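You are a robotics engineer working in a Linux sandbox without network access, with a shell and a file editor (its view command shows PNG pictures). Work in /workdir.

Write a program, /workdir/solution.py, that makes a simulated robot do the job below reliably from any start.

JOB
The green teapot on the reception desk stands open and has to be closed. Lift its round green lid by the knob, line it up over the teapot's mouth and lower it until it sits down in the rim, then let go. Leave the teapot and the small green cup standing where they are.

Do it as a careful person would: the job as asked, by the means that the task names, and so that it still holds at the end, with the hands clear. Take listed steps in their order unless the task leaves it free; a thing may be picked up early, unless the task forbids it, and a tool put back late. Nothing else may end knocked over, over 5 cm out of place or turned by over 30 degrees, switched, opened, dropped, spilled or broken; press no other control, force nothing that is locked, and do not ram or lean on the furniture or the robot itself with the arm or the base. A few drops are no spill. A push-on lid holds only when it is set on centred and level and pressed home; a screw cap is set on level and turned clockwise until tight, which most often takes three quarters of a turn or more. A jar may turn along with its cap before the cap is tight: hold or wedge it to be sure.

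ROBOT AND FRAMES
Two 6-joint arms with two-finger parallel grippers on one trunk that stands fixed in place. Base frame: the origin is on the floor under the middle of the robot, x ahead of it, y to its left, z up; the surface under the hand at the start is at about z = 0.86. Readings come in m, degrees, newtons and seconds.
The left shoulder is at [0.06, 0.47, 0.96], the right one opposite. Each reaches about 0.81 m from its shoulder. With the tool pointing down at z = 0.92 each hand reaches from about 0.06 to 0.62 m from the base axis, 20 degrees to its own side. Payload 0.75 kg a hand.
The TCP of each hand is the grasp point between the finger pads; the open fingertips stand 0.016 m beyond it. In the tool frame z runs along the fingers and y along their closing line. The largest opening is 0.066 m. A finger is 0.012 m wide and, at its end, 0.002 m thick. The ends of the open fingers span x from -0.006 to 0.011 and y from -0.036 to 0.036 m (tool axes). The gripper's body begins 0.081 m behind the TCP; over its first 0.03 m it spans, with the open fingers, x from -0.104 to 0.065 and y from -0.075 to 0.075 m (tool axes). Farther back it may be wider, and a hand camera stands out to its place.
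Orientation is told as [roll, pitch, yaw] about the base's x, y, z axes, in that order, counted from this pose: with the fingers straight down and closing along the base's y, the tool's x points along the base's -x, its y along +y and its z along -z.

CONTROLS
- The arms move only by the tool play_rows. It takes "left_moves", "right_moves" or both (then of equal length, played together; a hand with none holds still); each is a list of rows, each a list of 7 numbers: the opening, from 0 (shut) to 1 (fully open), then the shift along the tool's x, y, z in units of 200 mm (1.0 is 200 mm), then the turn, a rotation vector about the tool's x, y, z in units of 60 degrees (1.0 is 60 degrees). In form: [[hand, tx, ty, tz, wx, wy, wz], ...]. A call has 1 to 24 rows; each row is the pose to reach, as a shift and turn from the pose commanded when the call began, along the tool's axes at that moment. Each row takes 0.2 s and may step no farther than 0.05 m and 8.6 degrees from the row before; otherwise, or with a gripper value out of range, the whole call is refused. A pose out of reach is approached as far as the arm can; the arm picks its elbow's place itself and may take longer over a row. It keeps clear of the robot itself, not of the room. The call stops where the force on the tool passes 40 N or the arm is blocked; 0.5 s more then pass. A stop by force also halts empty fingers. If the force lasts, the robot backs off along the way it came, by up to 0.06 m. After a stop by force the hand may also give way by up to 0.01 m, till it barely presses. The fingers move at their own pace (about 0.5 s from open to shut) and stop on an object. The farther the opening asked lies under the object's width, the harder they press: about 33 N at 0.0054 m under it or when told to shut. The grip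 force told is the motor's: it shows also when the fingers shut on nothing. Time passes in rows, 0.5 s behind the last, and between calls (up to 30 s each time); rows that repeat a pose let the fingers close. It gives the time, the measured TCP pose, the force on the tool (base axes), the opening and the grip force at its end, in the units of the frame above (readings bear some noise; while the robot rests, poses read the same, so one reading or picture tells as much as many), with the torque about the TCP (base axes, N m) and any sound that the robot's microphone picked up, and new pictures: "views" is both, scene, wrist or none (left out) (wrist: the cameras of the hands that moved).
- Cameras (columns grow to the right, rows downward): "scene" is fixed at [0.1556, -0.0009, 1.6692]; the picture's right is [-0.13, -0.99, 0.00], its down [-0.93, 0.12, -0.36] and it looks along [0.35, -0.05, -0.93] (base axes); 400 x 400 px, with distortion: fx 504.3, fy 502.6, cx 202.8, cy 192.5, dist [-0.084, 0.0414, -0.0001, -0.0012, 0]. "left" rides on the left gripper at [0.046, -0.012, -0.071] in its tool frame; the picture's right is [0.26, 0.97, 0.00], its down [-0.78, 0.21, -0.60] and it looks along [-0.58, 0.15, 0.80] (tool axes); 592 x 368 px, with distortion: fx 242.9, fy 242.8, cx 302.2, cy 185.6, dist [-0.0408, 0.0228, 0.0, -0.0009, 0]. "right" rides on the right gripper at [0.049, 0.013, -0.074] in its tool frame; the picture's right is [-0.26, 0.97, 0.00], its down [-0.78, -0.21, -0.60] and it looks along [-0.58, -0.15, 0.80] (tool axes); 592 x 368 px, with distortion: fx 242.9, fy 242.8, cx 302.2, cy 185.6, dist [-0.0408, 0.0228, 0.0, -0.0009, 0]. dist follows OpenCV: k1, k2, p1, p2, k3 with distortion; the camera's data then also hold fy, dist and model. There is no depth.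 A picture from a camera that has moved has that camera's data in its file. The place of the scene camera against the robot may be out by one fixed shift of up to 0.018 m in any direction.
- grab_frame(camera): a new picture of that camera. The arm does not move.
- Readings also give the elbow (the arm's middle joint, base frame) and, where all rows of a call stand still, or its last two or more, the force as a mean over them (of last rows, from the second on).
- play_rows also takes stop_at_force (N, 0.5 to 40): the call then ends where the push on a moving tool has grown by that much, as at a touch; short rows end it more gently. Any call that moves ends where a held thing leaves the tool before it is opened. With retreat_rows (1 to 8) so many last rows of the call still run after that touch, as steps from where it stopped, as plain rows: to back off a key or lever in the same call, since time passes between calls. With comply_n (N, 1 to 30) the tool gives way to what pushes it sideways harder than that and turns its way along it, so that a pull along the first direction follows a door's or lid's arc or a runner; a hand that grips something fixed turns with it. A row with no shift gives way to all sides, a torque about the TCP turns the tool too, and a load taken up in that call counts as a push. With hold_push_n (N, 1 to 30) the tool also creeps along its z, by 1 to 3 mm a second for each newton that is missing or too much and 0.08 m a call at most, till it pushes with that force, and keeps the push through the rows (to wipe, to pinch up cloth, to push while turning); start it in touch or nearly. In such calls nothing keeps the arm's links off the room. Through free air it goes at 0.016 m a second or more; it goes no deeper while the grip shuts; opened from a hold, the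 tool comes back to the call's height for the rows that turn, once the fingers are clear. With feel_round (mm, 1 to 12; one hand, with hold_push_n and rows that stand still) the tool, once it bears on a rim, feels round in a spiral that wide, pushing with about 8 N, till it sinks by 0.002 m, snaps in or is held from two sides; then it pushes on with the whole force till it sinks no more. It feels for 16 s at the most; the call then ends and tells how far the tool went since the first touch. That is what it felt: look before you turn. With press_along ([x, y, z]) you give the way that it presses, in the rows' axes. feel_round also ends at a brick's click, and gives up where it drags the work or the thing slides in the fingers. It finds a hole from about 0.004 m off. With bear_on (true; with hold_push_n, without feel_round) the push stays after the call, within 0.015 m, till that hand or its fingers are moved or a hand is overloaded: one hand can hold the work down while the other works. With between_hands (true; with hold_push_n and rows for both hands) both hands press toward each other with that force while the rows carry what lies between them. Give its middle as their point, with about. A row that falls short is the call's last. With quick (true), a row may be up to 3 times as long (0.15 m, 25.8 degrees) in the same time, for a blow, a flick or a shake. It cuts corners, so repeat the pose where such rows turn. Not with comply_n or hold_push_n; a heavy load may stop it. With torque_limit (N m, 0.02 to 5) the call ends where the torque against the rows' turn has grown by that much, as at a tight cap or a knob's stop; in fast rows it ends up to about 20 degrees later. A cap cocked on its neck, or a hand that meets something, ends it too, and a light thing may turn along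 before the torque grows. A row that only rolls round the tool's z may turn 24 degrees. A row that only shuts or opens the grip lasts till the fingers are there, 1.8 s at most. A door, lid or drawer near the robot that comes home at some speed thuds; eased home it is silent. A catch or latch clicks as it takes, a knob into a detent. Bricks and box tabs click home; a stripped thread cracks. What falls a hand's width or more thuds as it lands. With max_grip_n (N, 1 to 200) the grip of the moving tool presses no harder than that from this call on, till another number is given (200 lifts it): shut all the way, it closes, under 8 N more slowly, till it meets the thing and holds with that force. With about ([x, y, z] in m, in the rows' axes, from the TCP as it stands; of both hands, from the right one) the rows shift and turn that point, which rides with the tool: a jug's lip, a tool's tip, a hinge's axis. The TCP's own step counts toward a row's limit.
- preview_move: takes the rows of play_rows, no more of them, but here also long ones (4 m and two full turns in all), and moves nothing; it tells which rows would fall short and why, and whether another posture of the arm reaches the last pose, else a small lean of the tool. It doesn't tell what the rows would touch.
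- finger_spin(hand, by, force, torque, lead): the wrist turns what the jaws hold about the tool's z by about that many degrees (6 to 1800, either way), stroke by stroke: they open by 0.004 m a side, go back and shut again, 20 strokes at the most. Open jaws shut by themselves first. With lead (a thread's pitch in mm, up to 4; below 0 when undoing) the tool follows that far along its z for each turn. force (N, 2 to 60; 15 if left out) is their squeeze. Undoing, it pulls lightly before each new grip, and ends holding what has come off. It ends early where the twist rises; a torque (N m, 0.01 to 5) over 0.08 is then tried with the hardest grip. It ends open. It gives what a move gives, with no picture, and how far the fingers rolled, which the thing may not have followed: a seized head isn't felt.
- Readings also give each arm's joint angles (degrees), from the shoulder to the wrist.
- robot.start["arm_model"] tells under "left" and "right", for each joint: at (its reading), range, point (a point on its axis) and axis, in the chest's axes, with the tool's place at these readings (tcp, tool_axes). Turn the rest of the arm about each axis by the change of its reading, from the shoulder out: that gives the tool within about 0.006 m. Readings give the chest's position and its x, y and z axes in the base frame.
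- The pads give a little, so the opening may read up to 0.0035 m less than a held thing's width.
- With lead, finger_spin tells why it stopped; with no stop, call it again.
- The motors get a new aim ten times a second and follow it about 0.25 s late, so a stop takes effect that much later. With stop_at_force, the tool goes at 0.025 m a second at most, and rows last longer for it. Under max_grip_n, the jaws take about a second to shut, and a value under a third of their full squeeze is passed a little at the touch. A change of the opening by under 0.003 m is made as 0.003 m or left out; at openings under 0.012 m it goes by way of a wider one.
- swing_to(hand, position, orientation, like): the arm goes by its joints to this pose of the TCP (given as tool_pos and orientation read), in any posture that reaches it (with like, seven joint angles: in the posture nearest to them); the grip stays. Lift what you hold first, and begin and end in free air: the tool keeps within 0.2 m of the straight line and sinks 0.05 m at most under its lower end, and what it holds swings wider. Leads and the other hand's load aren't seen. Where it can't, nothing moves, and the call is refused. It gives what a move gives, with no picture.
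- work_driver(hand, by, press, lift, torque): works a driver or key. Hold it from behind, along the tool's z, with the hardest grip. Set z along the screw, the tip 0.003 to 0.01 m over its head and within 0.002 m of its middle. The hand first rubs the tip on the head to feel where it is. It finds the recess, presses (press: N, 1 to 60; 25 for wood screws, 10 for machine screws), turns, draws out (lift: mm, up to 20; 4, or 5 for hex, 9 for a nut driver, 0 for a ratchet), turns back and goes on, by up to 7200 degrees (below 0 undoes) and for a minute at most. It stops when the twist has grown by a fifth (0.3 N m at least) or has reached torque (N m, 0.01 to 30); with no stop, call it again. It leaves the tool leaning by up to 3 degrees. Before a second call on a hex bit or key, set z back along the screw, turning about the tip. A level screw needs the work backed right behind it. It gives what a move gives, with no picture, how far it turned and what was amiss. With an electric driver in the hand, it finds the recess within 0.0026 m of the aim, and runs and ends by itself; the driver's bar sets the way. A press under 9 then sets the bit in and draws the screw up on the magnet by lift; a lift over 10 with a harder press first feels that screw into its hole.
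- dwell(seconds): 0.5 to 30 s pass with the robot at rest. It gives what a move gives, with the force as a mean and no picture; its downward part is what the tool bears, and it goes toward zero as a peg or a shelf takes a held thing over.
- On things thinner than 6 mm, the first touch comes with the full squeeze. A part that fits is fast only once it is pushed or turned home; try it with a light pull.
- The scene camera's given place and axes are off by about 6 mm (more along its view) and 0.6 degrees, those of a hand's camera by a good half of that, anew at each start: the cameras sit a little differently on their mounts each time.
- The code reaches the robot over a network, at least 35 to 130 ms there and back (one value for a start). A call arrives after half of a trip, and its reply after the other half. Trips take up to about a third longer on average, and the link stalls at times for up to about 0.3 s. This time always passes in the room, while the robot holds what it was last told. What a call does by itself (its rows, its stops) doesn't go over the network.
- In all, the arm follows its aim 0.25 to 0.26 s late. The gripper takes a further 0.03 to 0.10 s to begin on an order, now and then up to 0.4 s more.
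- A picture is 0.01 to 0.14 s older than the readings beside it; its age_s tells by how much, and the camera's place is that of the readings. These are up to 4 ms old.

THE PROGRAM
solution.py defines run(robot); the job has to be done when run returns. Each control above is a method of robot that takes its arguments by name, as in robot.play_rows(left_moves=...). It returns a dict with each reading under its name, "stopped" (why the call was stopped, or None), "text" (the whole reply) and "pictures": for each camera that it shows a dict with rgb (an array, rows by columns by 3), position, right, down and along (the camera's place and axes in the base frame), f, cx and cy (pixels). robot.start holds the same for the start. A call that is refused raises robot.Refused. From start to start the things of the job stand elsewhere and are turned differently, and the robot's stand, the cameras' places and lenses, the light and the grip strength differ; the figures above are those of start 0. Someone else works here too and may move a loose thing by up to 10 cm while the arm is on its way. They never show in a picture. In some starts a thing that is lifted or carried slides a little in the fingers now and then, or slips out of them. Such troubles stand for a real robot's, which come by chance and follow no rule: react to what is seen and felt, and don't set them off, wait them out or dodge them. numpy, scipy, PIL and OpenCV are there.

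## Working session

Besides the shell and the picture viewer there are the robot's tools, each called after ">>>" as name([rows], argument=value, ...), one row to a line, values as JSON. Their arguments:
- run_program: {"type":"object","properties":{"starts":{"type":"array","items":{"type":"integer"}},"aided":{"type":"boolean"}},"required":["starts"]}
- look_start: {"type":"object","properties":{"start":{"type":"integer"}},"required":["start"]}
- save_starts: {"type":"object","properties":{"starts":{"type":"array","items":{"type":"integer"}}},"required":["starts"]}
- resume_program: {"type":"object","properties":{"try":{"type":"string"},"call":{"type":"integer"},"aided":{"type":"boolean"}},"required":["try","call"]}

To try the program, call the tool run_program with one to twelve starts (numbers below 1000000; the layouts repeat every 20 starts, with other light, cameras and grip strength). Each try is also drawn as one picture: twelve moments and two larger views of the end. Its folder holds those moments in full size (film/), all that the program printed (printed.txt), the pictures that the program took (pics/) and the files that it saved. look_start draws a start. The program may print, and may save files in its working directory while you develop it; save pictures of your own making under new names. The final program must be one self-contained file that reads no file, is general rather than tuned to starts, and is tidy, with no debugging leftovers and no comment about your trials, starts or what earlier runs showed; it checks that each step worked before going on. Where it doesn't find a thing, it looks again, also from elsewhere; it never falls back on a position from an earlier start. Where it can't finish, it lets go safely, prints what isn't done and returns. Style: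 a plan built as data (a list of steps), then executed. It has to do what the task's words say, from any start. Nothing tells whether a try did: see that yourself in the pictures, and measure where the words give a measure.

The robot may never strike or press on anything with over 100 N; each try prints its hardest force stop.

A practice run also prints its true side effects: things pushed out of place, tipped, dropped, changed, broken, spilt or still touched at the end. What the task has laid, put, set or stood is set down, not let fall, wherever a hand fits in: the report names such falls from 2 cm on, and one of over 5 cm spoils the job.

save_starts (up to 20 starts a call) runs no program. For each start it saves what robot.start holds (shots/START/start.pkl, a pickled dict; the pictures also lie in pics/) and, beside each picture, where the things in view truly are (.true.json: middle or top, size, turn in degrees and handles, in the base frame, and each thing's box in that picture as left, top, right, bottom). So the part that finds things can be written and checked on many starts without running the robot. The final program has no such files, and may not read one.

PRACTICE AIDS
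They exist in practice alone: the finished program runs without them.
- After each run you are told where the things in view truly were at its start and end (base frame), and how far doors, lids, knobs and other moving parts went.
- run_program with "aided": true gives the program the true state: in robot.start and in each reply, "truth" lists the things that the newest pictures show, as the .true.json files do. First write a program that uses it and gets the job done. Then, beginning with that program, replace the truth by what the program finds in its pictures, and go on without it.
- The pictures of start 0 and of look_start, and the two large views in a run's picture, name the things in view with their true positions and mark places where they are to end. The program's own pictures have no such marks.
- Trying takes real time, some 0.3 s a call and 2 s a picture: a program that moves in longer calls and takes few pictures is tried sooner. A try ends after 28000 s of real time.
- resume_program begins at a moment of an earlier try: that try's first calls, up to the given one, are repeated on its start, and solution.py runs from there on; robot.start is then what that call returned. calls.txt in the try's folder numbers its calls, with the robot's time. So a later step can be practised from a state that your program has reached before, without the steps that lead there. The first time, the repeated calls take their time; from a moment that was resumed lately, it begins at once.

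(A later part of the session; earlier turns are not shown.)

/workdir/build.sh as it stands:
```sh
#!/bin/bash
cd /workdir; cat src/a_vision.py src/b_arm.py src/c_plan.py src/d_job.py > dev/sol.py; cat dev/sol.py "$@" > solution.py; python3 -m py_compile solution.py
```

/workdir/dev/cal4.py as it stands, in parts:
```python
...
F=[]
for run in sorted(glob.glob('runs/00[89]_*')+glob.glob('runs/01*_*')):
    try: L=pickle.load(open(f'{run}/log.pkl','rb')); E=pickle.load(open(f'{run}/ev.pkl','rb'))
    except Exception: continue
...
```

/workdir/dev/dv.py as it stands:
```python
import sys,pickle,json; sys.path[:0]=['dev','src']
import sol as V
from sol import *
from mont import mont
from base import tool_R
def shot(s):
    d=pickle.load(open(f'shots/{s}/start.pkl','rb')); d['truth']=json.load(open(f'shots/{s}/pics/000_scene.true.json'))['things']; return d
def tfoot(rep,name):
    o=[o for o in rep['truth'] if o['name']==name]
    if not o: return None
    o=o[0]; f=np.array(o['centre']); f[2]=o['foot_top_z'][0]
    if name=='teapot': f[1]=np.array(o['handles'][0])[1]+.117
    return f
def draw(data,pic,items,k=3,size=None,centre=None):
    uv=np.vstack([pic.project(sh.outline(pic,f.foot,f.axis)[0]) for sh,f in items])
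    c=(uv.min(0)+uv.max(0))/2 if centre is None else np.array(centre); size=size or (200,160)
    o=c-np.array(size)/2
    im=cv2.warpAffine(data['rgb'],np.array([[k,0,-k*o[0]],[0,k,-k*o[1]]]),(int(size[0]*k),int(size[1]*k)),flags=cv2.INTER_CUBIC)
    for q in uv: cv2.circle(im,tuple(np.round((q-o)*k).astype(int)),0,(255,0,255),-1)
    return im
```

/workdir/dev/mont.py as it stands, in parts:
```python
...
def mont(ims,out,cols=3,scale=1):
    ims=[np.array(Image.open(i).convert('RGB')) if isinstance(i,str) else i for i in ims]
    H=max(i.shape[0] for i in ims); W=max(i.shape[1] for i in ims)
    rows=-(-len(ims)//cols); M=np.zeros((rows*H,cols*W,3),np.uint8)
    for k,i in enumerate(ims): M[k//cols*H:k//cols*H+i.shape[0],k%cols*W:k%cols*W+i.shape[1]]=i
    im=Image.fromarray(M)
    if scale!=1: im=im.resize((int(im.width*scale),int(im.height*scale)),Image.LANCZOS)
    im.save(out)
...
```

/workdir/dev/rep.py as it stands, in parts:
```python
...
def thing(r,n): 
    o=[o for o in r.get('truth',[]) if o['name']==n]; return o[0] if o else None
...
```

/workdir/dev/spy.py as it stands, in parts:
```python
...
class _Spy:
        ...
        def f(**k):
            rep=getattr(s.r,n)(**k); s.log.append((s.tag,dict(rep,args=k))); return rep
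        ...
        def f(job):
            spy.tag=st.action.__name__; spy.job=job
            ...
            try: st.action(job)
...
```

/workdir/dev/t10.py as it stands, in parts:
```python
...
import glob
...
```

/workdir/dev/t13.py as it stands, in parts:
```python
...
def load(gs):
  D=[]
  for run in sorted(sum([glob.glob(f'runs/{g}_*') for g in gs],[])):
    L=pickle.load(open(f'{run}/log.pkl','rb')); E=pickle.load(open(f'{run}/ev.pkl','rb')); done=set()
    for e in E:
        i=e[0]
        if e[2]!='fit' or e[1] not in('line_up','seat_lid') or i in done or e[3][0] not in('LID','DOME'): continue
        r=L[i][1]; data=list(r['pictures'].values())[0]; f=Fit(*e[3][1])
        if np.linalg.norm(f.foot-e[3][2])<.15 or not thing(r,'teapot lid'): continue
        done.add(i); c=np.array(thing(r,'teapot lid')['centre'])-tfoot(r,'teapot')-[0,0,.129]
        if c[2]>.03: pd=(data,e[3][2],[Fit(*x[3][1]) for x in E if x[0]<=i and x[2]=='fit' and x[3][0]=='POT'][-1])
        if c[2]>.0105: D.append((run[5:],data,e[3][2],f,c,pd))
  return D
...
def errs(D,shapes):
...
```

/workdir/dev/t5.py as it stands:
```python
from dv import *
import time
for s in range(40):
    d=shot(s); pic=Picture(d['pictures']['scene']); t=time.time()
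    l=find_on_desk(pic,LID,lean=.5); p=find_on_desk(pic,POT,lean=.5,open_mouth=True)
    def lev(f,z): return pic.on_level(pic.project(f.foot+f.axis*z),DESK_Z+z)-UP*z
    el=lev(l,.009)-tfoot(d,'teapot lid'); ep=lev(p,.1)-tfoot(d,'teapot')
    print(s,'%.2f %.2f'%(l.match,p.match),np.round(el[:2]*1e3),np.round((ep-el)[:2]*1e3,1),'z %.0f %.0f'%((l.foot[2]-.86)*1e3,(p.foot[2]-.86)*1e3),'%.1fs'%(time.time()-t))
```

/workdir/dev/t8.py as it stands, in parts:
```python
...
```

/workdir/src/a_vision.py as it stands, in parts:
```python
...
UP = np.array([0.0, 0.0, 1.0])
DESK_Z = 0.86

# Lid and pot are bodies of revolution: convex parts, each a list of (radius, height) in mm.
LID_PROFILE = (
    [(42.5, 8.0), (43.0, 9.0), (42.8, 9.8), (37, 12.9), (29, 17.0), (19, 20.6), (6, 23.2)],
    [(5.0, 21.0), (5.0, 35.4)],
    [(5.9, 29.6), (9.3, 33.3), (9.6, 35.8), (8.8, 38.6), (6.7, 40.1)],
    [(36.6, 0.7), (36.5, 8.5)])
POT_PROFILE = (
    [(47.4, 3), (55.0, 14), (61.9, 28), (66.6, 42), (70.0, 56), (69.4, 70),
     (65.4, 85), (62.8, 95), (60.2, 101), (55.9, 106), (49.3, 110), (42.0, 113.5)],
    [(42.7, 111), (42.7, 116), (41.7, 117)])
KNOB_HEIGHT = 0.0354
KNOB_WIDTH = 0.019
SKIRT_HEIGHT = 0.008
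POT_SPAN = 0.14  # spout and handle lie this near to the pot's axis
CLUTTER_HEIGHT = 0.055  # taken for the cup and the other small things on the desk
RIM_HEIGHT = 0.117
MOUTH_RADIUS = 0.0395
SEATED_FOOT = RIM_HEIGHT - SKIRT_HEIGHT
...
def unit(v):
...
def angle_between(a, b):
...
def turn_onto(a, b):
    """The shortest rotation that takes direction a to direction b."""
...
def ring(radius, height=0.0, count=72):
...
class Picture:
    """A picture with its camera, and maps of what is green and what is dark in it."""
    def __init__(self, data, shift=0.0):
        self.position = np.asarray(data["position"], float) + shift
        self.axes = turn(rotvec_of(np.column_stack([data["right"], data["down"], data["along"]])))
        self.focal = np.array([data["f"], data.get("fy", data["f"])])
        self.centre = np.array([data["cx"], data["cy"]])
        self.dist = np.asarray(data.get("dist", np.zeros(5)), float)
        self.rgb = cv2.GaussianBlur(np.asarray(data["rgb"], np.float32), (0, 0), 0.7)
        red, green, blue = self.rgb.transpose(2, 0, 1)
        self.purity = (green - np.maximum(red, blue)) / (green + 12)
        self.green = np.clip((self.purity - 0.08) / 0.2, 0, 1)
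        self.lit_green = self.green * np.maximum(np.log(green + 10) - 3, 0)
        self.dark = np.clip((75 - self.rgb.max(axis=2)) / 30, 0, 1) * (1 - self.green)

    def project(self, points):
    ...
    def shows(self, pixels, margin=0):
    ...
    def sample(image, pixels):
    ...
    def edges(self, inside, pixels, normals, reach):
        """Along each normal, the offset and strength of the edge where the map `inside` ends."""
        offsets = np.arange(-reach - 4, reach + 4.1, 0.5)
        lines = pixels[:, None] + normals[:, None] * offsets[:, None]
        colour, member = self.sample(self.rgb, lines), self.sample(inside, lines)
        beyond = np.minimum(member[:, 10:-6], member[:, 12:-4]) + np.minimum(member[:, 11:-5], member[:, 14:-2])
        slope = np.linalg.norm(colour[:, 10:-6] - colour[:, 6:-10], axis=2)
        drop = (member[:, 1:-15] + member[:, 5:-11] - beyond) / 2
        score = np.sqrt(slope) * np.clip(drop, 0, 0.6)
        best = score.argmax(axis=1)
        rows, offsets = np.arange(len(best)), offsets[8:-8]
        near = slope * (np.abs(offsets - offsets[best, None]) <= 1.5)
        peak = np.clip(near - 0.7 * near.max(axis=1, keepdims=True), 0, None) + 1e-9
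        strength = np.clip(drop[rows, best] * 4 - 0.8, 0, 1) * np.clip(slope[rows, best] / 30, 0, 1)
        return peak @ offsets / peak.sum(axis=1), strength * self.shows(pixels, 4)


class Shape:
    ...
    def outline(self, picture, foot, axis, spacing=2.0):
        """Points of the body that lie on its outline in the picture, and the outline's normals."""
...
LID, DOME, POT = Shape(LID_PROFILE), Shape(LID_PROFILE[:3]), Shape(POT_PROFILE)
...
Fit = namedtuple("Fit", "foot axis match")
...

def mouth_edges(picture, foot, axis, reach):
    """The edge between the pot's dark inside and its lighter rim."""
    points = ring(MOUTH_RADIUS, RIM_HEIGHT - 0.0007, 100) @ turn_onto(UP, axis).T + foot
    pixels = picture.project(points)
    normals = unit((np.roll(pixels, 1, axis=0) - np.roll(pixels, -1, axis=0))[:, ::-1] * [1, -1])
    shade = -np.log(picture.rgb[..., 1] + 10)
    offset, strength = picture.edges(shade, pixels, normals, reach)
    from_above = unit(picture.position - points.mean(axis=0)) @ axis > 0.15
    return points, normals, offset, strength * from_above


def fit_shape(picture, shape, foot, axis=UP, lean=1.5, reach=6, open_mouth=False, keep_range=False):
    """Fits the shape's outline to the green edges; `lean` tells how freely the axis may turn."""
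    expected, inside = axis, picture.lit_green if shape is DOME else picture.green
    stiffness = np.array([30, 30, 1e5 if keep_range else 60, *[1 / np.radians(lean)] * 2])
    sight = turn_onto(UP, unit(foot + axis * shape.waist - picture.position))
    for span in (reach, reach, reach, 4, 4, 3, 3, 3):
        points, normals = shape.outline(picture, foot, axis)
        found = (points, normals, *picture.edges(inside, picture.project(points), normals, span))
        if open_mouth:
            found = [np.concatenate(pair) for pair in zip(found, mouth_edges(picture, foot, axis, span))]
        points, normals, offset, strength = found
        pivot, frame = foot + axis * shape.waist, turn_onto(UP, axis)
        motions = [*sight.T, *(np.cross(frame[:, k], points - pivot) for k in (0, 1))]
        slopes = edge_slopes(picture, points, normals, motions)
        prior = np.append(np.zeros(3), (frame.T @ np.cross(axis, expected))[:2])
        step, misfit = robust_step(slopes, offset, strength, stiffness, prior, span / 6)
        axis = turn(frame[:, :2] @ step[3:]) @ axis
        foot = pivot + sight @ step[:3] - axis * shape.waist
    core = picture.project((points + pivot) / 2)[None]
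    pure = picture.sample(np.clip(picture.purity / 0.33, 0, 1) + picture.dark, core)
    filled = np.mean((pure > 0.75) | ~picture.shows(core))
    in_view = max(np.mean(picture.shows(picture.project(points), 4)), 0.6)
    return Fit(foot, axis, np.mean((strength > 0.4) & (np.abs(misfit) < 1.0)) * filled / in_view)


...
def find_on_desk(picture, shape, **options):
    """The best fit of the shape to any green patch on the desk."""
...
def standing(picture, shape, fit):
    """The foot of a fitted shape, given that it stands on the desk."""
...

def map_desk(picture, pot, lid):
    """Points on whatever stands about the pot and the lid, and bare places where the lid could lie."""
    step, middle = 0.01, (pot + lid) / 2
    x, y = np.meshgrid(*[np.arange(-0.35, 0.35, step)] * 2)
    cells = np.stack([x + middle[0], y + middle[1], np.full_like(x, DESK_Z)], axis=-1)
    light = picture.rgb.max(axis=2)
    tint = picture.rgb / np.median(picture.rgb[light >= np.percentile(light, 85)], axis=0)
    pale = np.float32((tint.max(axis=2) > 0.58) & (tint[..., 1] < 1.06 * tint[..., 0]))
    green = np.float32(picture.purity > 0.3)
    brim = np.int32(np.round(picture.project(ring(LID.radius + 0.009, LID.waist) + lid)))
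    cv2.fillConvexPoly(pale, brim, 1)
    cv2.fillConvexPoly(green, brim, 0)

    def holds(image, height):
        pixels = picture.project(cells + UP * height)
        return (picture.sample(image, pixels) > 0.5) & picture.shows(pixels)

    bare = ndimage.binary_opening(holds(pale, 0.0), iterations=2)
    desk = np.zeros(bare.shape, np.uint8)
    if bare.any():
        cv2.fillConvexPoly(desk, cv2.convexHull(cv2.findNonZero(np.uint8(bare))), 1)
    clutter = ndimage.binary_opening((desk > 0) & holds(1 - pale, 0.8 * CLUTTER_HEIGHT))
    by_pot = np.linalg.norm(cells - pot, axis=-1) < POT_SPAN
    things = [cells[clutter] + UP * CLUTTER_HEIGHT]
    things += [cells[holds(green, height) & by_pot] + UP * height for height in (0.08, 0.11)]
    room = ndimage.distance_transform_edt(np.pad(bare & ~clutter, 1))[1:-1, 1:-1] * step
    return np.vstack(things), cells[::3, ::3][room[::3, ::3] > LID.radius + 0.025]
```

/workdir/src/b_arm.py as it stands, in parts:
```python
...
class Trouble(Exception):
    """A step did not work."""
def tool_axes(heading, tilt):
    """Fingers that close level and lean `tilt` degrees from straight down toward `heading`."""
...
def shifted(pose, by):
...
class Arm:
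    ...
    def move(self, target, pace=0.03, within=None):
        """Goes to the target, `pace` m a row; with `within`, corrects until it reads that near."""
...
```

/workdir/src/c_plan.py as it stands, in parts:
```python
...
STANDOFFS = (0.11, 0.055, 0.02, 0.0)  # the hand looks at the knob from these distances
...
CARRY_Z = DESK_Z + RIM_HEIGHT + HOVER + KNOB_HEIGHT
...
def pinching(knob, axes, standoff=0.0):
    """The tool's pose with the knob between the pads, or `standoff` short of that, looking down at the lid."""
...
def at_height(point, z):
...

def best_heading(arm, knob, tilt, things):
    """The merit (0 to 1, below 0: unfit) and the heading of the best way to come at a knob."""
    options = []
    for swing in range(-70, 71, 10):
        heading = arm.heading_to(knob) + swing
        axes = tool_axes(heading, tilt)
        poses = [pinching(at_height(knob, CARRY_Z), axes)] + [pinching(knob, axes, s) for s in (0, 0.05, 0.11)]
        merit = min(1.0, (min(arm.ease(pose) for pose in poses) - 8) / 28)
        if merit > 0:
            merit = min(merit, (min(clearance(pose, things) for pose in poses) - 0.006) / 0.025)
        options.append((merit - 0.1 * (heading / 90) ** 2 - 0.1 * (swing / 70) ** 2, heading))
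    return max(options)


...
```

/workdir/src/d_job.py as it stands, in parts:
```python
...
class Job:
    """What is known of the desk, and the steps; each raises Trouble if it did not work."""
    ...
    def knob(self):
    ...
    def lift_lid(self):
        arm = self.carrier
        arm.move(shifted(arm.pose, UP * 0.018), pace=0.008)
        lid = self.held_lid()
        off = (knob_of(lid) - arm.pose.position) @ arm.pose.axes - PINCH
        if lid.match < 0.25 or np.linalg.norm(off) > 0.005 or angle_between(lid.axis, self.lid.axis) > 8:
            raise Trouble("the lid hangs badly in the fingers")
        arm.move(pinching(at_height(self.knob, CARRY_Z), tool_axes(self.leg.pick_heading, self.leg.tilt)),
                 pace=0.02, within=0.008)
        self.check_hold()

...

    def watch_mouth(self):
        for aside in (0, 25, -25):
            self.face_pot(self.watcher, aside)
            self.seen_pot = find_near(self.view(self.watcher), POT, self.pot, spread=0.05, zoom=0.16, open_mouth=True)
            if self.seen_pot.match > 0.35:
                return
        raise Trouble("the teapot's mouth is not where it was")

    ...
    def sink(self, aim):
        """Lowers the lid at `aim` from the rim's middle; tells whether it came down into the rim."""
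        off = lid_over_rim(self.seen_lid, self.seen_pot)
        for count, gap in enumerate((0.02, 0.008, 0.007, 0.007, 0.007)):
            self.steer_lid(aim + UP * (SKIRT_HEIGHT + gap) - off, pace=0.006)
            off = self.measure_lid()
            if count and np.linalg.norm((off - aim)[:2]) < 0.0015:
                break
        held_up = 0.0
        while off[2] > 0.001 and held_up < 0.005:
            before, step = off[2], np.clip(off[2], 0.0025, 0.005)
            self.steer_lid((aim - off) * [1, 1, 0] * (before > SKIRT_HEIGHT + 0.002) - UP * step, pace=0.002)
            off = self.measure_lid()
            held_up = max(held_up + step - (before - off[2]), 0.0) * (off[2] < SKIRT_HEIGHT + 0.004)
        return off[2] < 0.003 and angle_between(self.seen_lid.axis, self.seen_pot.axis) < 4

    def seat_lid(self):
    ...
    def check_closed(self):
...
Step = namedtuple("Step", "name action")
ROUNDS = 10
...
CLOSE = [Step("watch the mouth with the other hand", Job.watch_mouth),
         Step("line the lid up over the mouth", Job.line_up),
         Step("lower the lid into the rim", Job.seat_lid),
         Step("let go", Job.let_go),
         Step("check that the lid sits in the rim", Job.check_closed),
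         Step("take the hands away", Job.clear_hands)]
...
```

```bash
cd /workdir && python3 dev/rep.py f runs/010_start5 | sed -n '6,16p;22,66p' | cut -c1-130; python3 dev/rep.py s runs/010_start{7,8,11,17} | grep -E "==|line_up|seat_lid|check" | cut -c1-130; python3 dev/t10.py 010 | grep start
```

```text
5 0 choose_wa see s | true[ -70. -200. -109.] tilt 0
      >> leg ('right', 60, -14, 36, 0.16, None, array([0., 0.]))
6 9 look_at_l mv r n11 [ 392.  -130.  1044.7] w65.9 F[ -8. -17.  -6.] 
7 10 look_at_l mv r n6 [ 392.7 -132.2  967.7] w65.9 F[1. 4. 7.] 
8 0 look_at_l see r L0.88 | true[ -70. -200. -109.] tilt 0
      >> leg ('right', 60, -12, 47, 0.12, None, array([-3., 17.]))
9 12 reach_kno mv r n6 [ 436.1 -129.3  934.2] w65.9 F[1. 3. 6.] 
10 0 reach_kno see r L0.22 | true[ -28. -140. -109.] tilt 0
      >> trouble the lid is not where it was
11 14 free_hand mv r n4 [ 428.9 -126.3  954.2] w65.9 F[ 0. -2. -9.] 
12 17 free_hand mv r n10 [ 373.3 -116.3 1027.2] w65.9 F[ 0. -2. -9.] 
      >> leg ('right', 60, 80, 47, 0.13, None, array([-3., 17.]))
18 25 look_at_l mv r n13 [ 512.9 -174.9 1044.5] w65.9 F[-20.  -5.  -7.] 
19 27 look_at_l mv r n6 [ 511.2 -172.2  966.8] w65.9 F[5. 0. 6.] 
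20 0 look_at_l see r L0.81 | true[ -28. -140. -109.] tilt 0
      >> leg ('right', 60, 79, 36, 0.13, None, array([5., 5.]))
21 29 reach_kno mv r n6 [ 524.8 -137.8  934.6] w65.9 F[3. 0. 6.] 
22 0 reach_kno see r L0.74 | true[ -28. -140. -109.] tilt 0
23 30 reach_kno mv r n5 [ 529.6 -110.5  912.2] w65.9 F[-16.  -9.   3.] 
24 0 reach_kno see r L0.61 | true[ -28. -140. -109.] tilt 0
25 32 reach_kno mv r n6 [530.4 -92.2 900.7] w65.9 F[-15.  -8.   5.] 
26 0 reach_kno see r L0.55 | true[ -28. -140. -109.] tilt 0
27 34 reach_kno mv r n3 [530.3 -92.7 900. ] w65.9 F[15.  6. -5.] 
28 0 reach_kno see r L0.53 | true[ -28. -140. -109.] tilt 0
29 36 grip_knob mv r n3 [530.4 -92.6 899.9] w18.3 F[15.  6. -0.] 
30 37 lift_lid mv r n5 [529.6 -93.2 915.8] w18.3 F[ -3.  -0. -10.] 
31 0 lift_lid see r L0.51 | true[ -28. -141.  -94.] tilt 0
32 40 lift_lid mv r n9 [ 529.8  -94.7 1050.5] w18.3 F[ -3.   0. -10.] 
33 43 carry_lid mv r n14 [ 562.6   53.8 1047. ] w18.3 F[-21. -29.  -7.] 
34 46 watch_mou mv l n13 [ 505.2  161.5 1016.2] w65.9 F[-15.   7.  -4.] 
35 0 watch_mou see l P0.60 | true[ 8. -2. 31.] tilt 6
36 0 line_up see l P0.58 L0.57 off[ 4.3 -0.7 31.6] ax[3.2 4.6] | true[ 8. -2. 31.] tilt 6
37 48 line_up mv r n4 [ 556.7   51.2 1054.5] w18.3 F[22. 28.  3.] 
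38 0 line_up see l P0.57 L0.62 off[ 1.2 -1.  38.3] ax[0.  0.3] | true[ 4. -3. 38.] tilt 1
39 50 seat_lid mv r n4 [ 555.3   51.5 1041.6] w18.3 F[ -8. -11.  -0.] 
40 0 seat_lid see l P0.55 L0.49 off[ 0.6 -2.1 25.4] ax[-1.2  2.9] | true[ 3. -3. 24.] tilt 1
41 52 seat_lid mv r n4 [ 555.4   54.6 1032.2] w18.3 F[4. 5. 7.] 
42 0 seat_lid see l P0.55 L0.71 off[ 1.3  1.  17. ] ax[-0.2  1.6] | true[ 3.  0. 17.] tilt 0
43 53 seat_lid mv r n3 [ 553.9   53.7 1031.6] w18.3 F[20. 27. -0.] 
44 0 seat_lid see l P0.56 L0.70 off[-0.4  0.1 16. ] ax[-0.   1.5] | true[ 1. -1. 16.] tilt 1
45 55 seat_lid mv r n5 [ 554.6   53.6 1023.9] w18.3 F[4. 7. 5.] 
46 0 seat_lid see l P0.54 D0.59 off[-0.  -0.6  9.5] ax[ 0.6 -0.3] | true[ 2. -1.  8.] tilt 0
47 56 seat_lid mv r n5 [ 555.    53.3 1020. ] w18.3 F[-3. -3.  2.] 
48 0 seat_lid see l P0.53 D0.48 off[-0.2 -0.4  5.9] ax[ 0.9 -1. ] | true[ 2. -1.  5.] tilt 0
49 58 seat_lid mv r n5 [ 555.6   53.  1016.1] w18.3 F[0. 2. 6.] 
50 0 seat_lid see l P0.53 D0.50 off[1.7 0.1 2.5] ax[ 0.3 -0.9] | true[ 3. -2.  0.] tilt 1
51 60 seat_lid mv r n4 [ 555.5   53.6 1015.5] w18.3 F[4. 8. 7.] 
52 0 seat_lid see l P0.53 D0.42 off[2.2 0.8 2.1] ax[-0.  -1.1] | true[ 3. -1.  0.] tilt 0
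53 61 let_go mv r n3 [ 555.5   53.5 1015.2] w65.9 F[1. 4. 5.] 
54 63 let_go mv r n4 [ 548.2   47.2 1034.8] w65.9 F[16. 22. -2.] 
55 66 let_go mv r n10 [ 496.    10.2 1097.1] w65.9 F[14. 18.  1.] 
56 0 check_clo see l C0.60 L0.36 off[ 0.7 -0.2  1.2] ax[-0.2 -0.4] | true[ 3. -1.  0.] tilt 0
57 67 check_clo mv l n3 [ 503.8  161.6 1045.1] w65.9 F[ 0. -2. -8.] 
58 70 check_clo mv l n13 [ 246.9  312.1 1121.6] w65.9 F[ 8. -5.  7.] 
59 73 check_clo mv r n11 [ 478.   -44.3 1009.7] w65.9 F[-19. -18.  -8.] 
60 0 check_clo see r C0.72 L0.52 off[ 0.7 -0.5  0.3] ax[-0.7  0.6] | true[ 3. -1.  0.] tilt 0
== runs/010_start7
22 0 line_up see r P0.74 L0.77 off[ 0.3  8.3 43.5] ax[ 0.1 -1.9] | true[ 1.  9. 44.] tilt 2
24 0 line_up see r P0.74 L0.74 off[ 2.3  2.6 43.1] ax[ 0.2 -0.3] | true[ 2.  2. 44.] tilt 1
26 0 seat_lid see r P0.60 L0.48 off[-0.1 -1.3 24.4] ax[0.2 0.4] | true[ 0. -2. 25.] tilt 1
28 0 seat_lid see r P0.57 L0.38 off[ 0.5  0.5 16.2] ax[ 0.5 -0.2] | true[ 0.  1. 17.] tilt 1
30 0 seat_lid see r P0.55 D0.59 off[-1.  -0.6 10. ] ax[0.7 0.1] | true[-1. -1. 10.] tilt 1
32 0 seat_lid see r P0.50 D0.73 off[-1.9  0.9  2.3] ax[1.2 0.6] | true[-1.  1.  2.] tilt 1
34 0 seat_lid see r P0.55 D0.64 off[-2.6  1.2  0.5] ax[1.7 1. ] | true[-2.  1.  1.] tilt 2
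38 0 check_clo see r C0.65 L0.52 off[-1.2  1.2  0.3] ax[ 0.3 -0.2] | true[-2.  1.  0.] tilt 0
41 0 check_clo see l C0.64 L0.43 off[ 0.  -0.1  0.1] ax[0.1 0.3] | true[-2.  1.  0.] tilt 0
== runs/010_start8
24 0 line_up see l P0.68 L0.70 off[ 3.   4.5 44.7] ax[ 0.5 -3.5] | true[ 5.  2. 45.] tilt 4
26 0 line_up see l P0.67 L0.66 off[-0.   0.4 38.9] ax[ 1.1 -0.6] | true[ 2. -2. 39.] tilt 2
28 0 seat_lid see l P0.63 L0.44 off[-0.3 -1.5 24.9] ax[-0.2  4. ] | true[ 1. -2. 25.] tilt 1
30 0 seat_lid see l P0.60 L0.66 off[-0.2  0.5 18.3] ax[0.7 2. ] | true[ 2. -1. 18.] tilt 2
32 0 seat_lid see l P0.59 D0.52 off[ 1.5 -1.1 11.3] ax[1.3 0.5] | true[ 3. -2. 10.] tilt 2
34 0 seat_lid see l P0.59 D0.65 off[-1.1  0.   8.2] ax[ 2.  -0.5] | true[ 2. -2.  7.] tilt 2
36 0 seat_lid see l P0.58 D0.40 off[-2.3  1.5  3.2] ax[ 1.7 -0.6] | true[ 1. -1.  1.] tilt 2
38 0 seat_lid see l P0.59 D0.42 off[-1.5  2.3  3. ] ax[ 1.4 -0.6] | true[1. 0. 1.] tilt 1
40 0 seat_lid see l P0.59 D0.38 off[-0.3  3.   1.8] ax[ 1.2 -0.6] | true[2. 1. 0.] tilt 0
44 0 check_clo see l C0.70 L0.29 off[ 0.5 -0.2  1.1] ax[-0.2 -0.1] | true[ 3. -1.  0.] tilt 0
48 0 check_clo see r C0.65 L0.46 off[ 0.9 -0.4  0.4] ax[-0.6  0.5] | true[ 3. -1.  0.] tilt 0
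== runs/010_start11
22 0 line_up see l P0.63 L0.64 off[-9.5  9.9 39.6] ax[0.9 4.3] | true[-7.  8. 39.] tilt 5
24 0 line_up see l P0.64 L0.70 off[-0.4  1.7 37.6] ax[0.5 0.9] | true[ 2. -1. 37.] tilt 1
26 0 seat_lid see l P0.56 L0.54 off[-1.1 -0.1 27.1] ax[0.7 1.3] | true[ 2. -3. 26.] tilt 1
28 0 seat_lid see l P0.49 L0.62 off[ 0.2 -2.4 16.6] ax[0.6 2.4] | true[ 3. -4. 16.] tilt 2
30 0 seat_lid see l P0.51 L0.64 off[ 1.3  4.2 18.8] ax[0.1 1.6] | true[ 4.  1. 18.] tilt 1
32 0 seat_lid see l P0.50 L0.63 off[ 1.1  0.6 17.3] ax[-0.3  1.7] | true[ 3. -2. 16.] tilt 1
34 0 seat_lid see l P0.49 L0.66 off[ 0.4 -0.7 13.6] ax[-0.   1.7] | true[ 2. -3. 13.] tilt 1
36 0 seat_lid see l P0.48 D0.67 off[0.3 0.3 8.9] ax[0.5 0.4] | true[ 2. -1.  7.] tilt 1
38 0 seat_lid see l P0.48 D0.64 off[-1.2 -0.   3.6] ax[ 0.7 -0.3] | true[ 1. -2.  2.] tilt 1
40 0 seat_lid see l P0.49 D0.52 off[-1.   2.2  2.5] ax[ 0.6 -0.8] | true[1. 0. 1.] tilt 1
42 0 seat_lid see l P0.48 D0.48 off[-1.2  2.8  1.8] ax[ 0.5 -0.8] | true[1. 0. 0.] tilt 0
44 0 seat_lid see l P0.48 D0.47 off[-0.6  3.3  1.8] ax[ 0.5 -0.7] | true[2. 1. 0.] tilt 0
48 0 check_clo see l C0.58 L0.34 off[-0.3 -0.4  0.5] ax[-0.1  0. ] | true[2. 0. 0.] tilt 0
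52 0 check_clo see r C0.74 L0.47 off[ 0.6 -0.5  0.1] ax[-0.3  0.1] | true[2. 0. 0.] tilt 0
== runs/010_start17
28 0 line_up see r P0.70 L0.77 off[ 1.4  7.2 32.3] ax[ 2.4 -0.3] | true[ 3.  6. 33.] tilt 3
30 0 line_up see r P0.70 L0.68 off[ 0.3 -0.1 40. ] ax[-0.2 -0.5] | true[ 1. -1. 41.] tilt 1
32 0 seat_lid see r P0.60 L0.59 off[ 0.1  0.3 28.7] ax[0.  0.3] | true[ 0. -1. 29.] tilt 1
34 0 seat_lid see r P0.54 L0.61 off[ 0.2 -0.3 16.6] ax[-0.1 -0.5] | true[ 1. -1. 18.] tilt 1
36 0 seat_lid see r P0.51 D0.43 off[ 0.2  0.2 11.9] ax[-0.1  0. ] | true[ 0.  0. 12.] tilt 1
38 0 seat_lid see r P0.51 D0.63 off[-1.6 -0.1  7.1] ax[0.  0.3] | true[ 0. -1.  7.] tilt 1
40 0 seat_lid see r P0.42 D0.56 off[-1.5 -0.2  1.8] ax[0.4 1. ] | true[-1. -1.  2.] tilt 1
42 0 seat_lid see r P0.53 D0.59 off[-1.8 -0.9  0.5] ax[0.7 1.5] | true[-1. -1.  0.] tilt 1
46 0 check_clo see r C0.59 L0.38 off[-1.5  1.  -0.4] ax[-0.3  0.1] | true[-2. -1.  0.] tilt 0
49 0 check_clo see l C0.60 L0.45 off[-0.5 -1.1  0.2] ax[-0.1  0.4] | true[-2. -1.  0.] tilt 0
010_start11 r[ 2.6 -1.6  4.3] l[ 6.3 -0.5  1.4]
010_start17 r[3.  0.5 3.6] l[3.9 0.1 3.6]
010_start5 r[4.4 0.8 4.7] l[4.6 0.2 4.9]
010_start7 r[ 3.9 -1.7  6.7] l[ 4.2 -0.1  5.9]
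010_start8 r[ 2.7 -0.1  5.4] l[ 3.  -0.4  5.1]
```

```bash
cd /workdir && python3 - <<'E'
import sys; sys.path.insert(0,'dev')
from rep import *
L=pickle.load(open('runs/010_start5/log.pkl','rb'))
print([(i,thing(r,'teapot')['yaw']) for i,(t,r) in enumerate(L) if r.get('pictures') and thing(r,'teapot') and 19<i<40])
p='src/a_vision.py'; s=open(p).read()
s=s.replace('''        red, green, blue = self''','''        self.light = cv2.GaussianBlur((np.asarray(data["rgb"], np.float32) / 255) ** GAMMA, (0, 0), 0.7)
        red, green, blue = self''')
s=s.replace('''        colour, member = self.sample(self.rgb, lines), self.sample(inside, lines)
''','''        colour, light, member = [self.sample(image, lines) for image in (self.rgb, self.light, inside)]
''')
s=s.replace('''        slope = np.linalg.norm(colour[:, 10:-6] - colour[:, 6:-10], axis=2)
''','''        slope, true_slope = [np.linalg.norm(c[:, 10:-6] - c[:, 6:-10], axis=2) for c in (colour, light)]
''')
s=s.replace("near = slope * (","near = true_slope * (")
s=s.replace("DESK_Z = 0.86\n","DESK_Z = 0.86\nGAMMA = 2.2\n")
open(p,'w').write(s)
E
bash build.sh dev/spy.py; cat > dev/t14.py <<'E'
from t13 import *
D=[d for d in load(sys.argv[1:]) if not .02<d[4][2]<.03]; runs=sorted({d[0] for d in D}); print([r[9:] for r in runs])
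for g in(1,1.5,2.2,3):
    V.GAMMA=g; R=errs(D,('LID',))[:,1]; m=np.array([np.mean([r for r,d in zip(R,D) if d[0]==run]) for run in runs])
    print(g,'all %.2f %.2f runs %.2f'%(R.mean(),R.std(),m.std()),m)
E
python3 dev/t14.py 008 009 010
```

```text
[(20, -90.0), (22, -90.0), (24, -90.0), (26, -90.0), (28, -90.0), (31, -90.0), (35, -85.0), (36, -85.0), (38, -85.0)]
['0', '1', '4', '12', '17', '19', '2', '7', '11', '17', '5', '7', '8']
1 all 1.28 1.87 runs 1.35 [ 2.9  1.5  2.3 -0.8  0.1  1.8  1.  -1.1  3.4  0.8  2.1  0.3  2.7]
1.5 all 0.93 1.72 runs 1.21 [ 2.4  1.4  1.2 -0.9 -0.2  1.9  1.2 -1.2  2.9  0.1  1.4 -0.2  1.6]
2.2 all 0.66 1.62 runs 1.17 [ 2.2  1.5  0.3 -0.7 -0.2  2.1  1.2 -1.2  2.2  0.1  0.9 -1.2  0.2]
3 all 0.41 1.67 runs 1.20 [ 1.9  1.5 -0.5 -0.6 -0.3  2.1  1.7 -1.2  1.4  0.2 -0.1 -1.4 -0.8]
```

```bash
cd /workdir && python3 dev/cal4.py | tail -3 | head -2; cat > dev/cal5.py <<'E'
from rep import *
import glob
rows=[];M=[]
for run in sorted(glob.glob('runs/00[89]_*')+glob.glob('runs/01*_*')):
    L=pickle.load(open(f'{run}/log.pkl','rb')); E=pickle.load(open(f'{run}/ev.pkl','rb'))
    for e in E:
        if e[2]=='fit' and (e[1],e[3][0]) in(('watch_mouth','POT'),):
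            r=L[e[0]][1]; pic=Picture(list(r['pictures'].values())[0]); pic.position=e[3][2]; f=Fit(*e[3][1]); f=fit_shape(pic,POT,f.foot,f.axis,open_mouth=True)
            P,n=POT.outline(pic,f.foot,f.axis); o,s=pic.edges(pic.green,pic.project(P),n,3)
            k=np.linalg.norm(P-pic.position,axis=1)/pic.focal[0]*1e3
            side=r['args']['camera']=='left'
            rows+=[(side,h,x) for h,x,q in zip((P-f.foot)@f.axis*1e3,o*k,s) if q>.5]
            P,n,o,s=mouth_edges(pic,f.foot,f.axis,3); c=P.mean(0); u=unit((pic.position-c)*[1,1,0])
            M+=[(side,angle_between(p-c,u),x) for p,x,q in zip(P,o*k.mean(),s) if q>.5]
for R,b in((np.array(rows),[0,8,21,35,49,63,78,90,98,103,108,112,116.2,118]),(np.array(M),range(0,181,20))):
    print(list(b))
    for side in(1,0):
        print(side,*['%.2f(%d)'%(np.median(x),len(x)) if len(x) else '-' for lo,hi in zip(b,b[1:]) for x in [R[(R[:,0]==side)&(R[:,1]>=lo)&(R[:,1]<hi),2]]])
E
python3 dev/cal5.py
```

```text
0.226 0.175 [42.3  9.3 42.9 10.1 12.9 17.3 20.8 23.4  5.2  6.1 30.2  9.5 36.3  9.8  8.7 40.3 36.6  1.1 36.5  0.1]
[[(42.3, 8.0), (43.0, 9.3), (42.9, 10.1), (37.0, 12.9), (29.0, 17.3), (19.0, 20.8), (6.0, 23.4)], [(5.2, 21.0), (5.2, 35.0)], [(6.1, 30.2), (9.5, 33.8), (9.8, 36.3), (8.7, 39.1), (6.7, 40.3)], [(36.6, 1.1), (36.5, 8.5)]] 0.05615144051220967
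[0, 8, 21, 35, 49, 63, 78, 90, 98, 103, 108, 112, 116.2, 118]
1 0.06(83) -0.09(53) -1.20(46) 0.76(44) 0.21(97) -0.19(87) 0.01(56) -0.20(43) -0.25(47) -0.37(79) - 0.06(3) -0.27(193)
0 0.85(174) -0.15(104) -1.35(122) 0.38(109) 0.22(134) -0.13(126) -0.30(83) -0.41(68) -0.39(76) -0.40(103) -0.23(2) 3.02(1) -0.45(323)
[0, 20, 40, 60, 80, 100, 120, 140, 160, 180]
1 -0.15(56) -0.01(55) 0.14(56) 0.14(55) 1.94(56) 1.03(55) 0.75(56) 0.36(55) 0.55(56)
0 -0.10(99) 0.01(104) 0.10(95) -0.10(103) 1.77(98) 1.23(103) 0.94(95) 0.81(104) 0.80(99)
```

```bash
cd /workdir && python3 - <<'E'
def sub(s,a,b):
    assert a in s,a
    return s.replace(a,b)
p='src/a_vision.py'; s=open(p).read()
a=s.index("LID_PROFILE = ("); b=s.index("KNOB_HEIGHT =")
s=s[:a]+'''LID_PROFILE = (
    [(42.3, 7.7), (43.0, 9.0), (42.8, 9.8), (37, 12.8), (29, 17.0), (19, 20.5), (6, 23.1)],
    [(5.1, 21.0), (5.1, 35.4)],
    [(6.1, 29.9), (9.4, 33.5), (9.7, 36.0), (8.7, 38.8), (6.7, 40.0)],
    [(36.6, 0.7), (36.5, 8.2)])
POT_PROFILE = (
    [(47.6, 3), (54.8, 14), (61.2, 28), (66.9, 42), (70.1, 56), (69.3, 70),
     (65.3, 85), (62.5, 95), (59.9, 101), (55.7, 105.8), (49.2, 109.8), (42.0, 113.3)],
    [(42.6, 111), (42.6, 115.7), (41.6, 116.7)])
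'''+s[b:]
a=s.index("def mouth_edges"); b=s.index("def fit_shape")
s=s[:a]+'''def mouth_edges(picture, foot, axis, reach):
    """The edge between the pot's dark inside and the near side of its rim."""
    points = ring(MOUTH_RADIUS, RIM_HEIGHT - 0.0007, 140) @ turn_onto(UP, axis).T + foot
    pixels, middle = picture.project(points), points.mean(axis=0)
    normals = unit((np.roll(pixels, 1, axis=0) - np.roll(pixels, -1, axis=0))[:, ::-1] * [1, -1])
    offset, strength = picture.edges(-np.log(picture.rgb[..., 1] + 10), pixels, normals, reach)
    to_camera = unit(picture.position - middle)
    seen = (to_camera @ axis > 0.15) & (unit(points - middle) @ to_camera > 0.45 - to_camera @ axis)
    return points[seen], normals[seen], offset[seen], strength[seen]


'''+s[b:]
open(p,'w').write(s)
E
bash build.sh dev/spy.py; python3 dev/cal5.py; sed -i 's/for g in(1,1.5,2.2,3)/for g in(2.2,)/' dev/t14.py; python3 dev/t14.py 008 009 010; sed -i 's/,lean=.5//g' dev/t5.py; python3 dev/t5.py | awk '{print $2,$3}' | sort -n | sed -n '1,3p'; python3 dev/t5.py | awk '{print $3}' | sort -n | head -3
```

```text
[0, 8, 21, 35, 49, 63, 78, 90, 98, 103, 108, 112, 116.2, 118]
1 -0.13(92) -0.01(51) -0.77(32) 0.44(62) 0.08(91) -0.12(85) 0.18(56) 0.13(44) -0.01(48) -0.10(76) 0.41(1) 0.37(3) 0.07(191)
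0 0.66(184) -0.09(106) -1.09(93) 0.13(133) 0.14(137) -0.04(119) -0.09(86) -0.10(68) -0.09(75) -0.10(97) 0.04(3) 3.10(1) 0.04(318)
[0, 20, 40, 60, 80, 100, 120, 140, 160, 180]
1 -0.15(25) -0.13(29) -0.10(39) 0.01(52) 0.13(79) 0.14(98) 2.90(1) - -
0 -0.11(45) -0.10(51) -0.06(67) 0.01(99) 0.09(142) -0.02(170) 1.08(4) - -
['0', '1', '4', '12', '17', '19', '2', '7', '11', '17', '5', '7', '8']
2.2 all 1.00 1.46 runs 0.81 [ 2.1  1.5  0.6 -0.4  0.3  1.9  1.5  0.1  2.3  1.   1.   0.1  0.5]
0.86 0.86
0.91 0.53
0.96 0.72
0.53
0.72
0.77
```

```bash
cd /workdir && python3 - <<'E'
def sub(s,a,b):
    assert a in s,a
    return s.replace(a,b)
p='src/a_vision.py'; s=open(p).read()
a=s.index("POT_PROFILE = ("); b=s.index("KNOB_HEIGHT =")
s=s[:a]+'''POT_PROFILE = (
    [(47.5, 3.4), (54.6, 14.4), (61.0, 28.3), (66.7, 42.3), (69.9, 56.2), (69.0, 70.2),
     (65.0, 85.1), (62.2, 95.1), (59.6, 101), (55.4, 105.8), (49.0, 109.8), (41.8, 113.3)],
    [(42.4, 111), (42.4, 115.7), (41.4, 116.7)])
'''+s[b:]
s=sub(s,"MOUTH_RADIUS = 0.0395","MOUTH_RADIUS = 0.0393")
s=sub(s,"POT_SPAN = 0.14  # spout and handle lie this near to the pot's axis","POT_SPAN = 0.125  # spout and handle stand out this far from the pot's axis")
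a=s.index("def map_desk")
s=s[:a]+'''def pot_points(picture, pot):
    """Points on the pot's body, and along the line of its handle and spout."""
    ways, radii = ring(1.0, count=120)[:60], np.linspace(POT.radius, POT_SPAN, 7)
    radii = np.append(radii, -radii)
    pixels = picture.project(pot + UP * 0.085 + ways[:, None] * radii[:, None])
    votes = picture.sample(np.float32(picture.purity > 0.3), pixels).reshape(60, 2, -1).sum(axis=2).prod(axis=1)
    way = ways[ndimage.gaussian_filter1d(votes, 1.5, mode="wrap").argmax()]
    fins = [radius * way + aside * np.cross(UP, way) + height * UP
            for radius, aside, height in product(radii, (-0.008, 0.008), (0.045, 0.065, 0.085, 0.105))]
    return pot + np.vstack([fins, *(part[::3] for part in POT.parts)])


def map_desk(picture, pot, lid):
    """Points on whatever stands about the lid, and bare places where the lid could lie."""
    step, middle = 0.01, (pot + lid) / 2
    x, y = np.meshgrid(*[np.arange(-0.35, 0.35, step)] * 2)
    cells = np.stack([x + middle[0], y + middle[1], np.full_like(x, DESK_Z)], axis=-1)
    light = picture.rgb.max(axis=2)
    tint = picture.rgb / np.median(picture.rgb[light >= np.percentile(light, 85)], axis=0)
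    pale = (tint.max(axis=2) > 0.58) & (tint[..., 1] < 1.06 * tint[..., 0])
    known = ndimage.binary_dilation(picture.purity > 0.36, iterations=4)

    def holds(mask, height):
        pixels = picture.project(cells + UP * height)
        return (picture.sample(np.float32(mask), pixels) > 0.5) & picture.shows(pixels)

    def near(points, distance):
        return cdist(cells.reshape(-1, 3)[:, :2], points[:, :2]).min(axis=1).reshape(x.shape) < distance

    on_pot, by_lid = pot_points(picture, pot), near(lid[None], LID.radius + 0.012)
    bare = ndimage.binary_opening(holds(pale, 0.0) | by_lid, iterations=2)
    desk = np.zeros(bare.shape, np.uint8)
    if bare.any():
        cv2.fillConvexPoly(desk, cv2.convexHull(cv2.findNonZero(np.uint8(bare))), 1)
    height = 0.8 * CLUTTER_HEIGHT
    own = by_lid | near(on_pot, 0.015) | (near(on_pot, 0.05) & holds(known, height))
    clutter = ndimage.binary_opening((desk > 0) & holds(~pale, height) & ~own)
    room = ndimage.distance_transform_edt(np.pad(bare & ~clutter & ~near(on_pot, step), 1))[1:-1, 1:-1] * step
    return (np.vstack([on_pot, cells[clutter] + UP * CLUTTER_HEIGHT]),
            cells[::3, ::3][room[::3, ::3] > LID.radius + 0.025])
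'''
open(p,'w').write(s)
p='src/c_plan.py'; s=open(p).read()
s=sub(s,'''def best_heading(''','''def free_to_rise(knob, things):
    """The nearest place to the knob from where the lid can rise past everything."""
    places = knob + np.vstack([ring(radius, count=24) for radius in np.arange(0, 0.07, 0.008)])
    room = cdist(places[:, :2], things[things[:, 2] > knob[2] - 0.015, :2]).min(axis=1, initial=1.0)
    return places[np.minimum(room, LID.radius + 0.014).argmax()]


def best_heading(''')
s=sub(s,'''    options = []
    for swing in range(-70, 71, 10):''','''    options, foot = [], free_to_rise(knob, things)
    column = np.linspace(foot, at_height(foot, CARRY_Z), 4)[1:]
    for swing in range(-70, 71, 10):''')
s=sub(s,"[pinching(at_height(knob, CARRY_Z), axes)] + [pinching(knob, axes, s) for s in (0, 0.05, 0.11)]","[pinching(knob, axes, standoff) for standoff in STANDOFFS] + [pinching(at, axes) for at in column]")
open(p,'w').write(s)
p='src/d_job.py'; s=open(p).read()
s=sub(s,"arm.move(shifted(arm.pose, UP * 0.018), pace=0.008)","arm.move(shifted(arm.pose, UP * 0.015), pace=0.008, within=0.004)")
s=sub(s,'''        arm.move(pinching(at_height(self.knob, CARRY_Z), tool_axes(self.leg.pick_heading, self.leg.tilt)),
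                 pace=0.02, within=0.008)
''','''        free = free_to_rise(self.knob, self.things)
        if np.any(free != self.knob):
            arm.move(shifted(arm.pose, free - self.knob), pace=0.01)
        arm.move(pinching(at_height(free, CARRY_Z), tool_axes(self.leg.pick_heading, self.leg.tilt)),
                 pace=0.02, within=0.008)
''')
s=sub(s,"np.linalg.norm(off) > 0.005 or angle_between(lid.axis, self.lid.axis) > 8","max(abs(off[0]), off[2]) > 0.0045 or angle_between(lid.axis, self.lid.axis) > 8")
s=sub(s,"enumerate((0.02, 0.008,","enumerate((0.026, 0.008,")
open(p,'w').write(s)
E
cat > dev/h_cock.py <<'E'

_n=[0]; ROUNDS=10
_OFF=[(6,0),(-6,0),(0,6),(0,-6),(9,9),(-3,-1)]
def _seat(job):
    if _n[0]<len(_OFF):
        a=np.append(_OFF[_n[0]],0)/1e3; _n[0]+=1; print('aim',a,'sink says',job.sink(a))
    else: Job.seat_lid(job); _n[0]+=1
_seat.__name__='seat_lid'
def _check(job):
    Job.check_closed(job)
    if _n[0]<=len(_OFF): job.closed=False; job._force=True; raise Trouble('CHECK SAID SEATED')
_check.__name__='check_closed'
CLOSE[2]=Step('seat',_seat); CLOSE[4]=Step('check',_check)
_flp=Job.find_lid_on_pot
def _f(job):
    r=_flp(job); print('on pot',r,job.closed)
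    if _n[0]<=len(_OFF): job.closed=False
    return r
Job.find_lid_on_pot=_f
E
bash build.sh dev/spy.py dev/h_cock.py; python3 dev/t8.py | cut -c1-110
```

```text
0.39 -0.2 right 0.32 T45 0 29 None 0.2s | rise69 bend97 wr40 cl49 | rise51 bend43 wr43 cl18
0.39 -0.15 right 0.31 T50 4 32 None 0.2s | rise64 bend93 wr41 cl49 | rise44 bend39 wr41 cl18
0.39 -0.1 left 0.31 T50 -29 -12 None 0.2s | rise35 bend38 wr38 cl32 | rise64 bend71 wr41 cl18
0.39 -0.05 left 0.34 T35 -37 -28 None 0.2s | rise42 bend40 wr40 cl37 | rise69 bend61 wr42 cl17
0.39 0 left 0.37 T25 -54 -23 None 0.2s | rise47 bend43 wr45 cl27 | rise66 bend50 wr55 cl17
0.44 -0.2 right 0.31 T50 -4 26 None 0.1s | rise63 bend92 wr41 cl45 | rise45 bend42 wr40 cl18
0.44 -0.15 right 0.30 T55 0 29 None 0.1s | rise58 bend88 wr44 cl45 | rise38 bend36 wr39 cl18
0.44 -0.1 left 0.22 T60 -26 -8 None 0.1s | rise31 bend38 wr36 cl16 | rise59 bend76 wr38 cl18
0.44 -0.05 left 0.33 T45 -23 -14 None 0.1s | rise37 bend37 wr40 cl41 | rise64 bend66 wr36 cl18
0.44 0 left 0.36 T30 -51 -20 None 0.2s | rise44 bend40 wr41 cl28 | rise62 bend47 wr51 cl17
0.49 -0.2 right 0.30 T55 -7 23 None 0.1s | rise56 bend85 wr43 cl37 | rise39 bend37 wr38 cl18
0.49 -0.15 right 0.15 T60 -13 36 None 0.1s | rise47 bend74 wr55 cl26 | rise34 bend30 wr29 cl18
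0.49 -0.1 left 0.11 T60 -32 -6 None 0.1s | rise28 bend31 wr26 cl15 | rise51 bend64 wr39 cl18
0.49 -0.05 left 0.30 T55 -20 -2 None 0.1s | rise33 bend37 wr37 cl27 | rise56 bend66 wr40 cl18
0.49 0 left 0.34 T40 -27 -7 None 0.1s | rise40 bend38 wr36 cl44 | rise60 bend51 wr44 cl18
```

```bash
cd /workdir && python3 - <<'E'
p='src/a_vision.py'; s=open(p).read()
s=s.replace("    return pot + np.vstack([fins, *(part[::3] for part in POT.parts)])","    belly = [ring(radius, height, 24) / 1000 for radius, height in POT_PROFILE[0][:-2]]\n    return pot + np.vstack([fins, *belly])")
s=s.replace("Points on the pot's body, and","Points on the pot's belly, and")
open(p,'w').write(s)
E
bash build.sh dev/spy.py dev/h_cock.py; python3 dev/t8.py | cut -c1-34 | paste - - -; cat > dev/t15.py <<'E'
from dv import *
ims=[]
for run,i in(('010_start5',17),('010_start7',5),('010_start11',5),('009_start12',5),('009_start17',43),('008_start0',5),('009_start19',5),('010_start8',5)):
    L=pickle.load(open(f'runs/{run}/log.pkl','rb'))
    while not L[i][1].get('pictures'): i+=1
    d=L[i][1]['pictures']['scene']; pic=Picture(d)
    l=standing(pic,LID,find_on_desk(pic,LID)); p=standing(pic,POT,find_on_desk(pic,POT,open_mouth=True))
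    th,sp=map_desk(pic,p,l); im=d['rgb'].copy()
    for q in pic.project(th): cv2.circle(im,tuple(q.round().astype(int)),1,(255,0,0),-1)
    for q in pic.project(sp): cv2.circle(im,tuple(q.round().astype(int)),1,(0,0,255),-1)
    ims.append(im)
mont(ims,'pics/z.png',4); print('ok')
E
python3 dev/t15.py
```

```text
0.39 -0.2 right 0.47 T45 0 29 None	0.39 -0.15 right 0.39 T50 4 32 Non	0.39 -0.1 left 0.35 T50 -29 -2 Non
0.39 -0.05 left 0.58 T50 -17 1 Non	0.39 0 left 0.68 T35 -14 -3 None 0	0.44 -0.2 right 0.42 T50 -4 26 Non
0.44 -0.15 right 0.30 T55 0 29 Non	0.44 -0.1 left 0.22 T60 -26 1 None	0.44 -0.05 left 0.45 T60 -13 5 Non
0.44 0 left 0.61 T45 -11 9 None 0.	0.49 -0.2 right 0.32 T55 -7 23 Non	0.49 -0.15 right 0.15 T60 -13 36 N
0.49 -0.1 left 0.11 T60 -32 3 None	0.49 -0.05 left 0.32 T55 -20 7 Non	0.49 0 left 0.50 T55 -7 12 None 0.
ok
```

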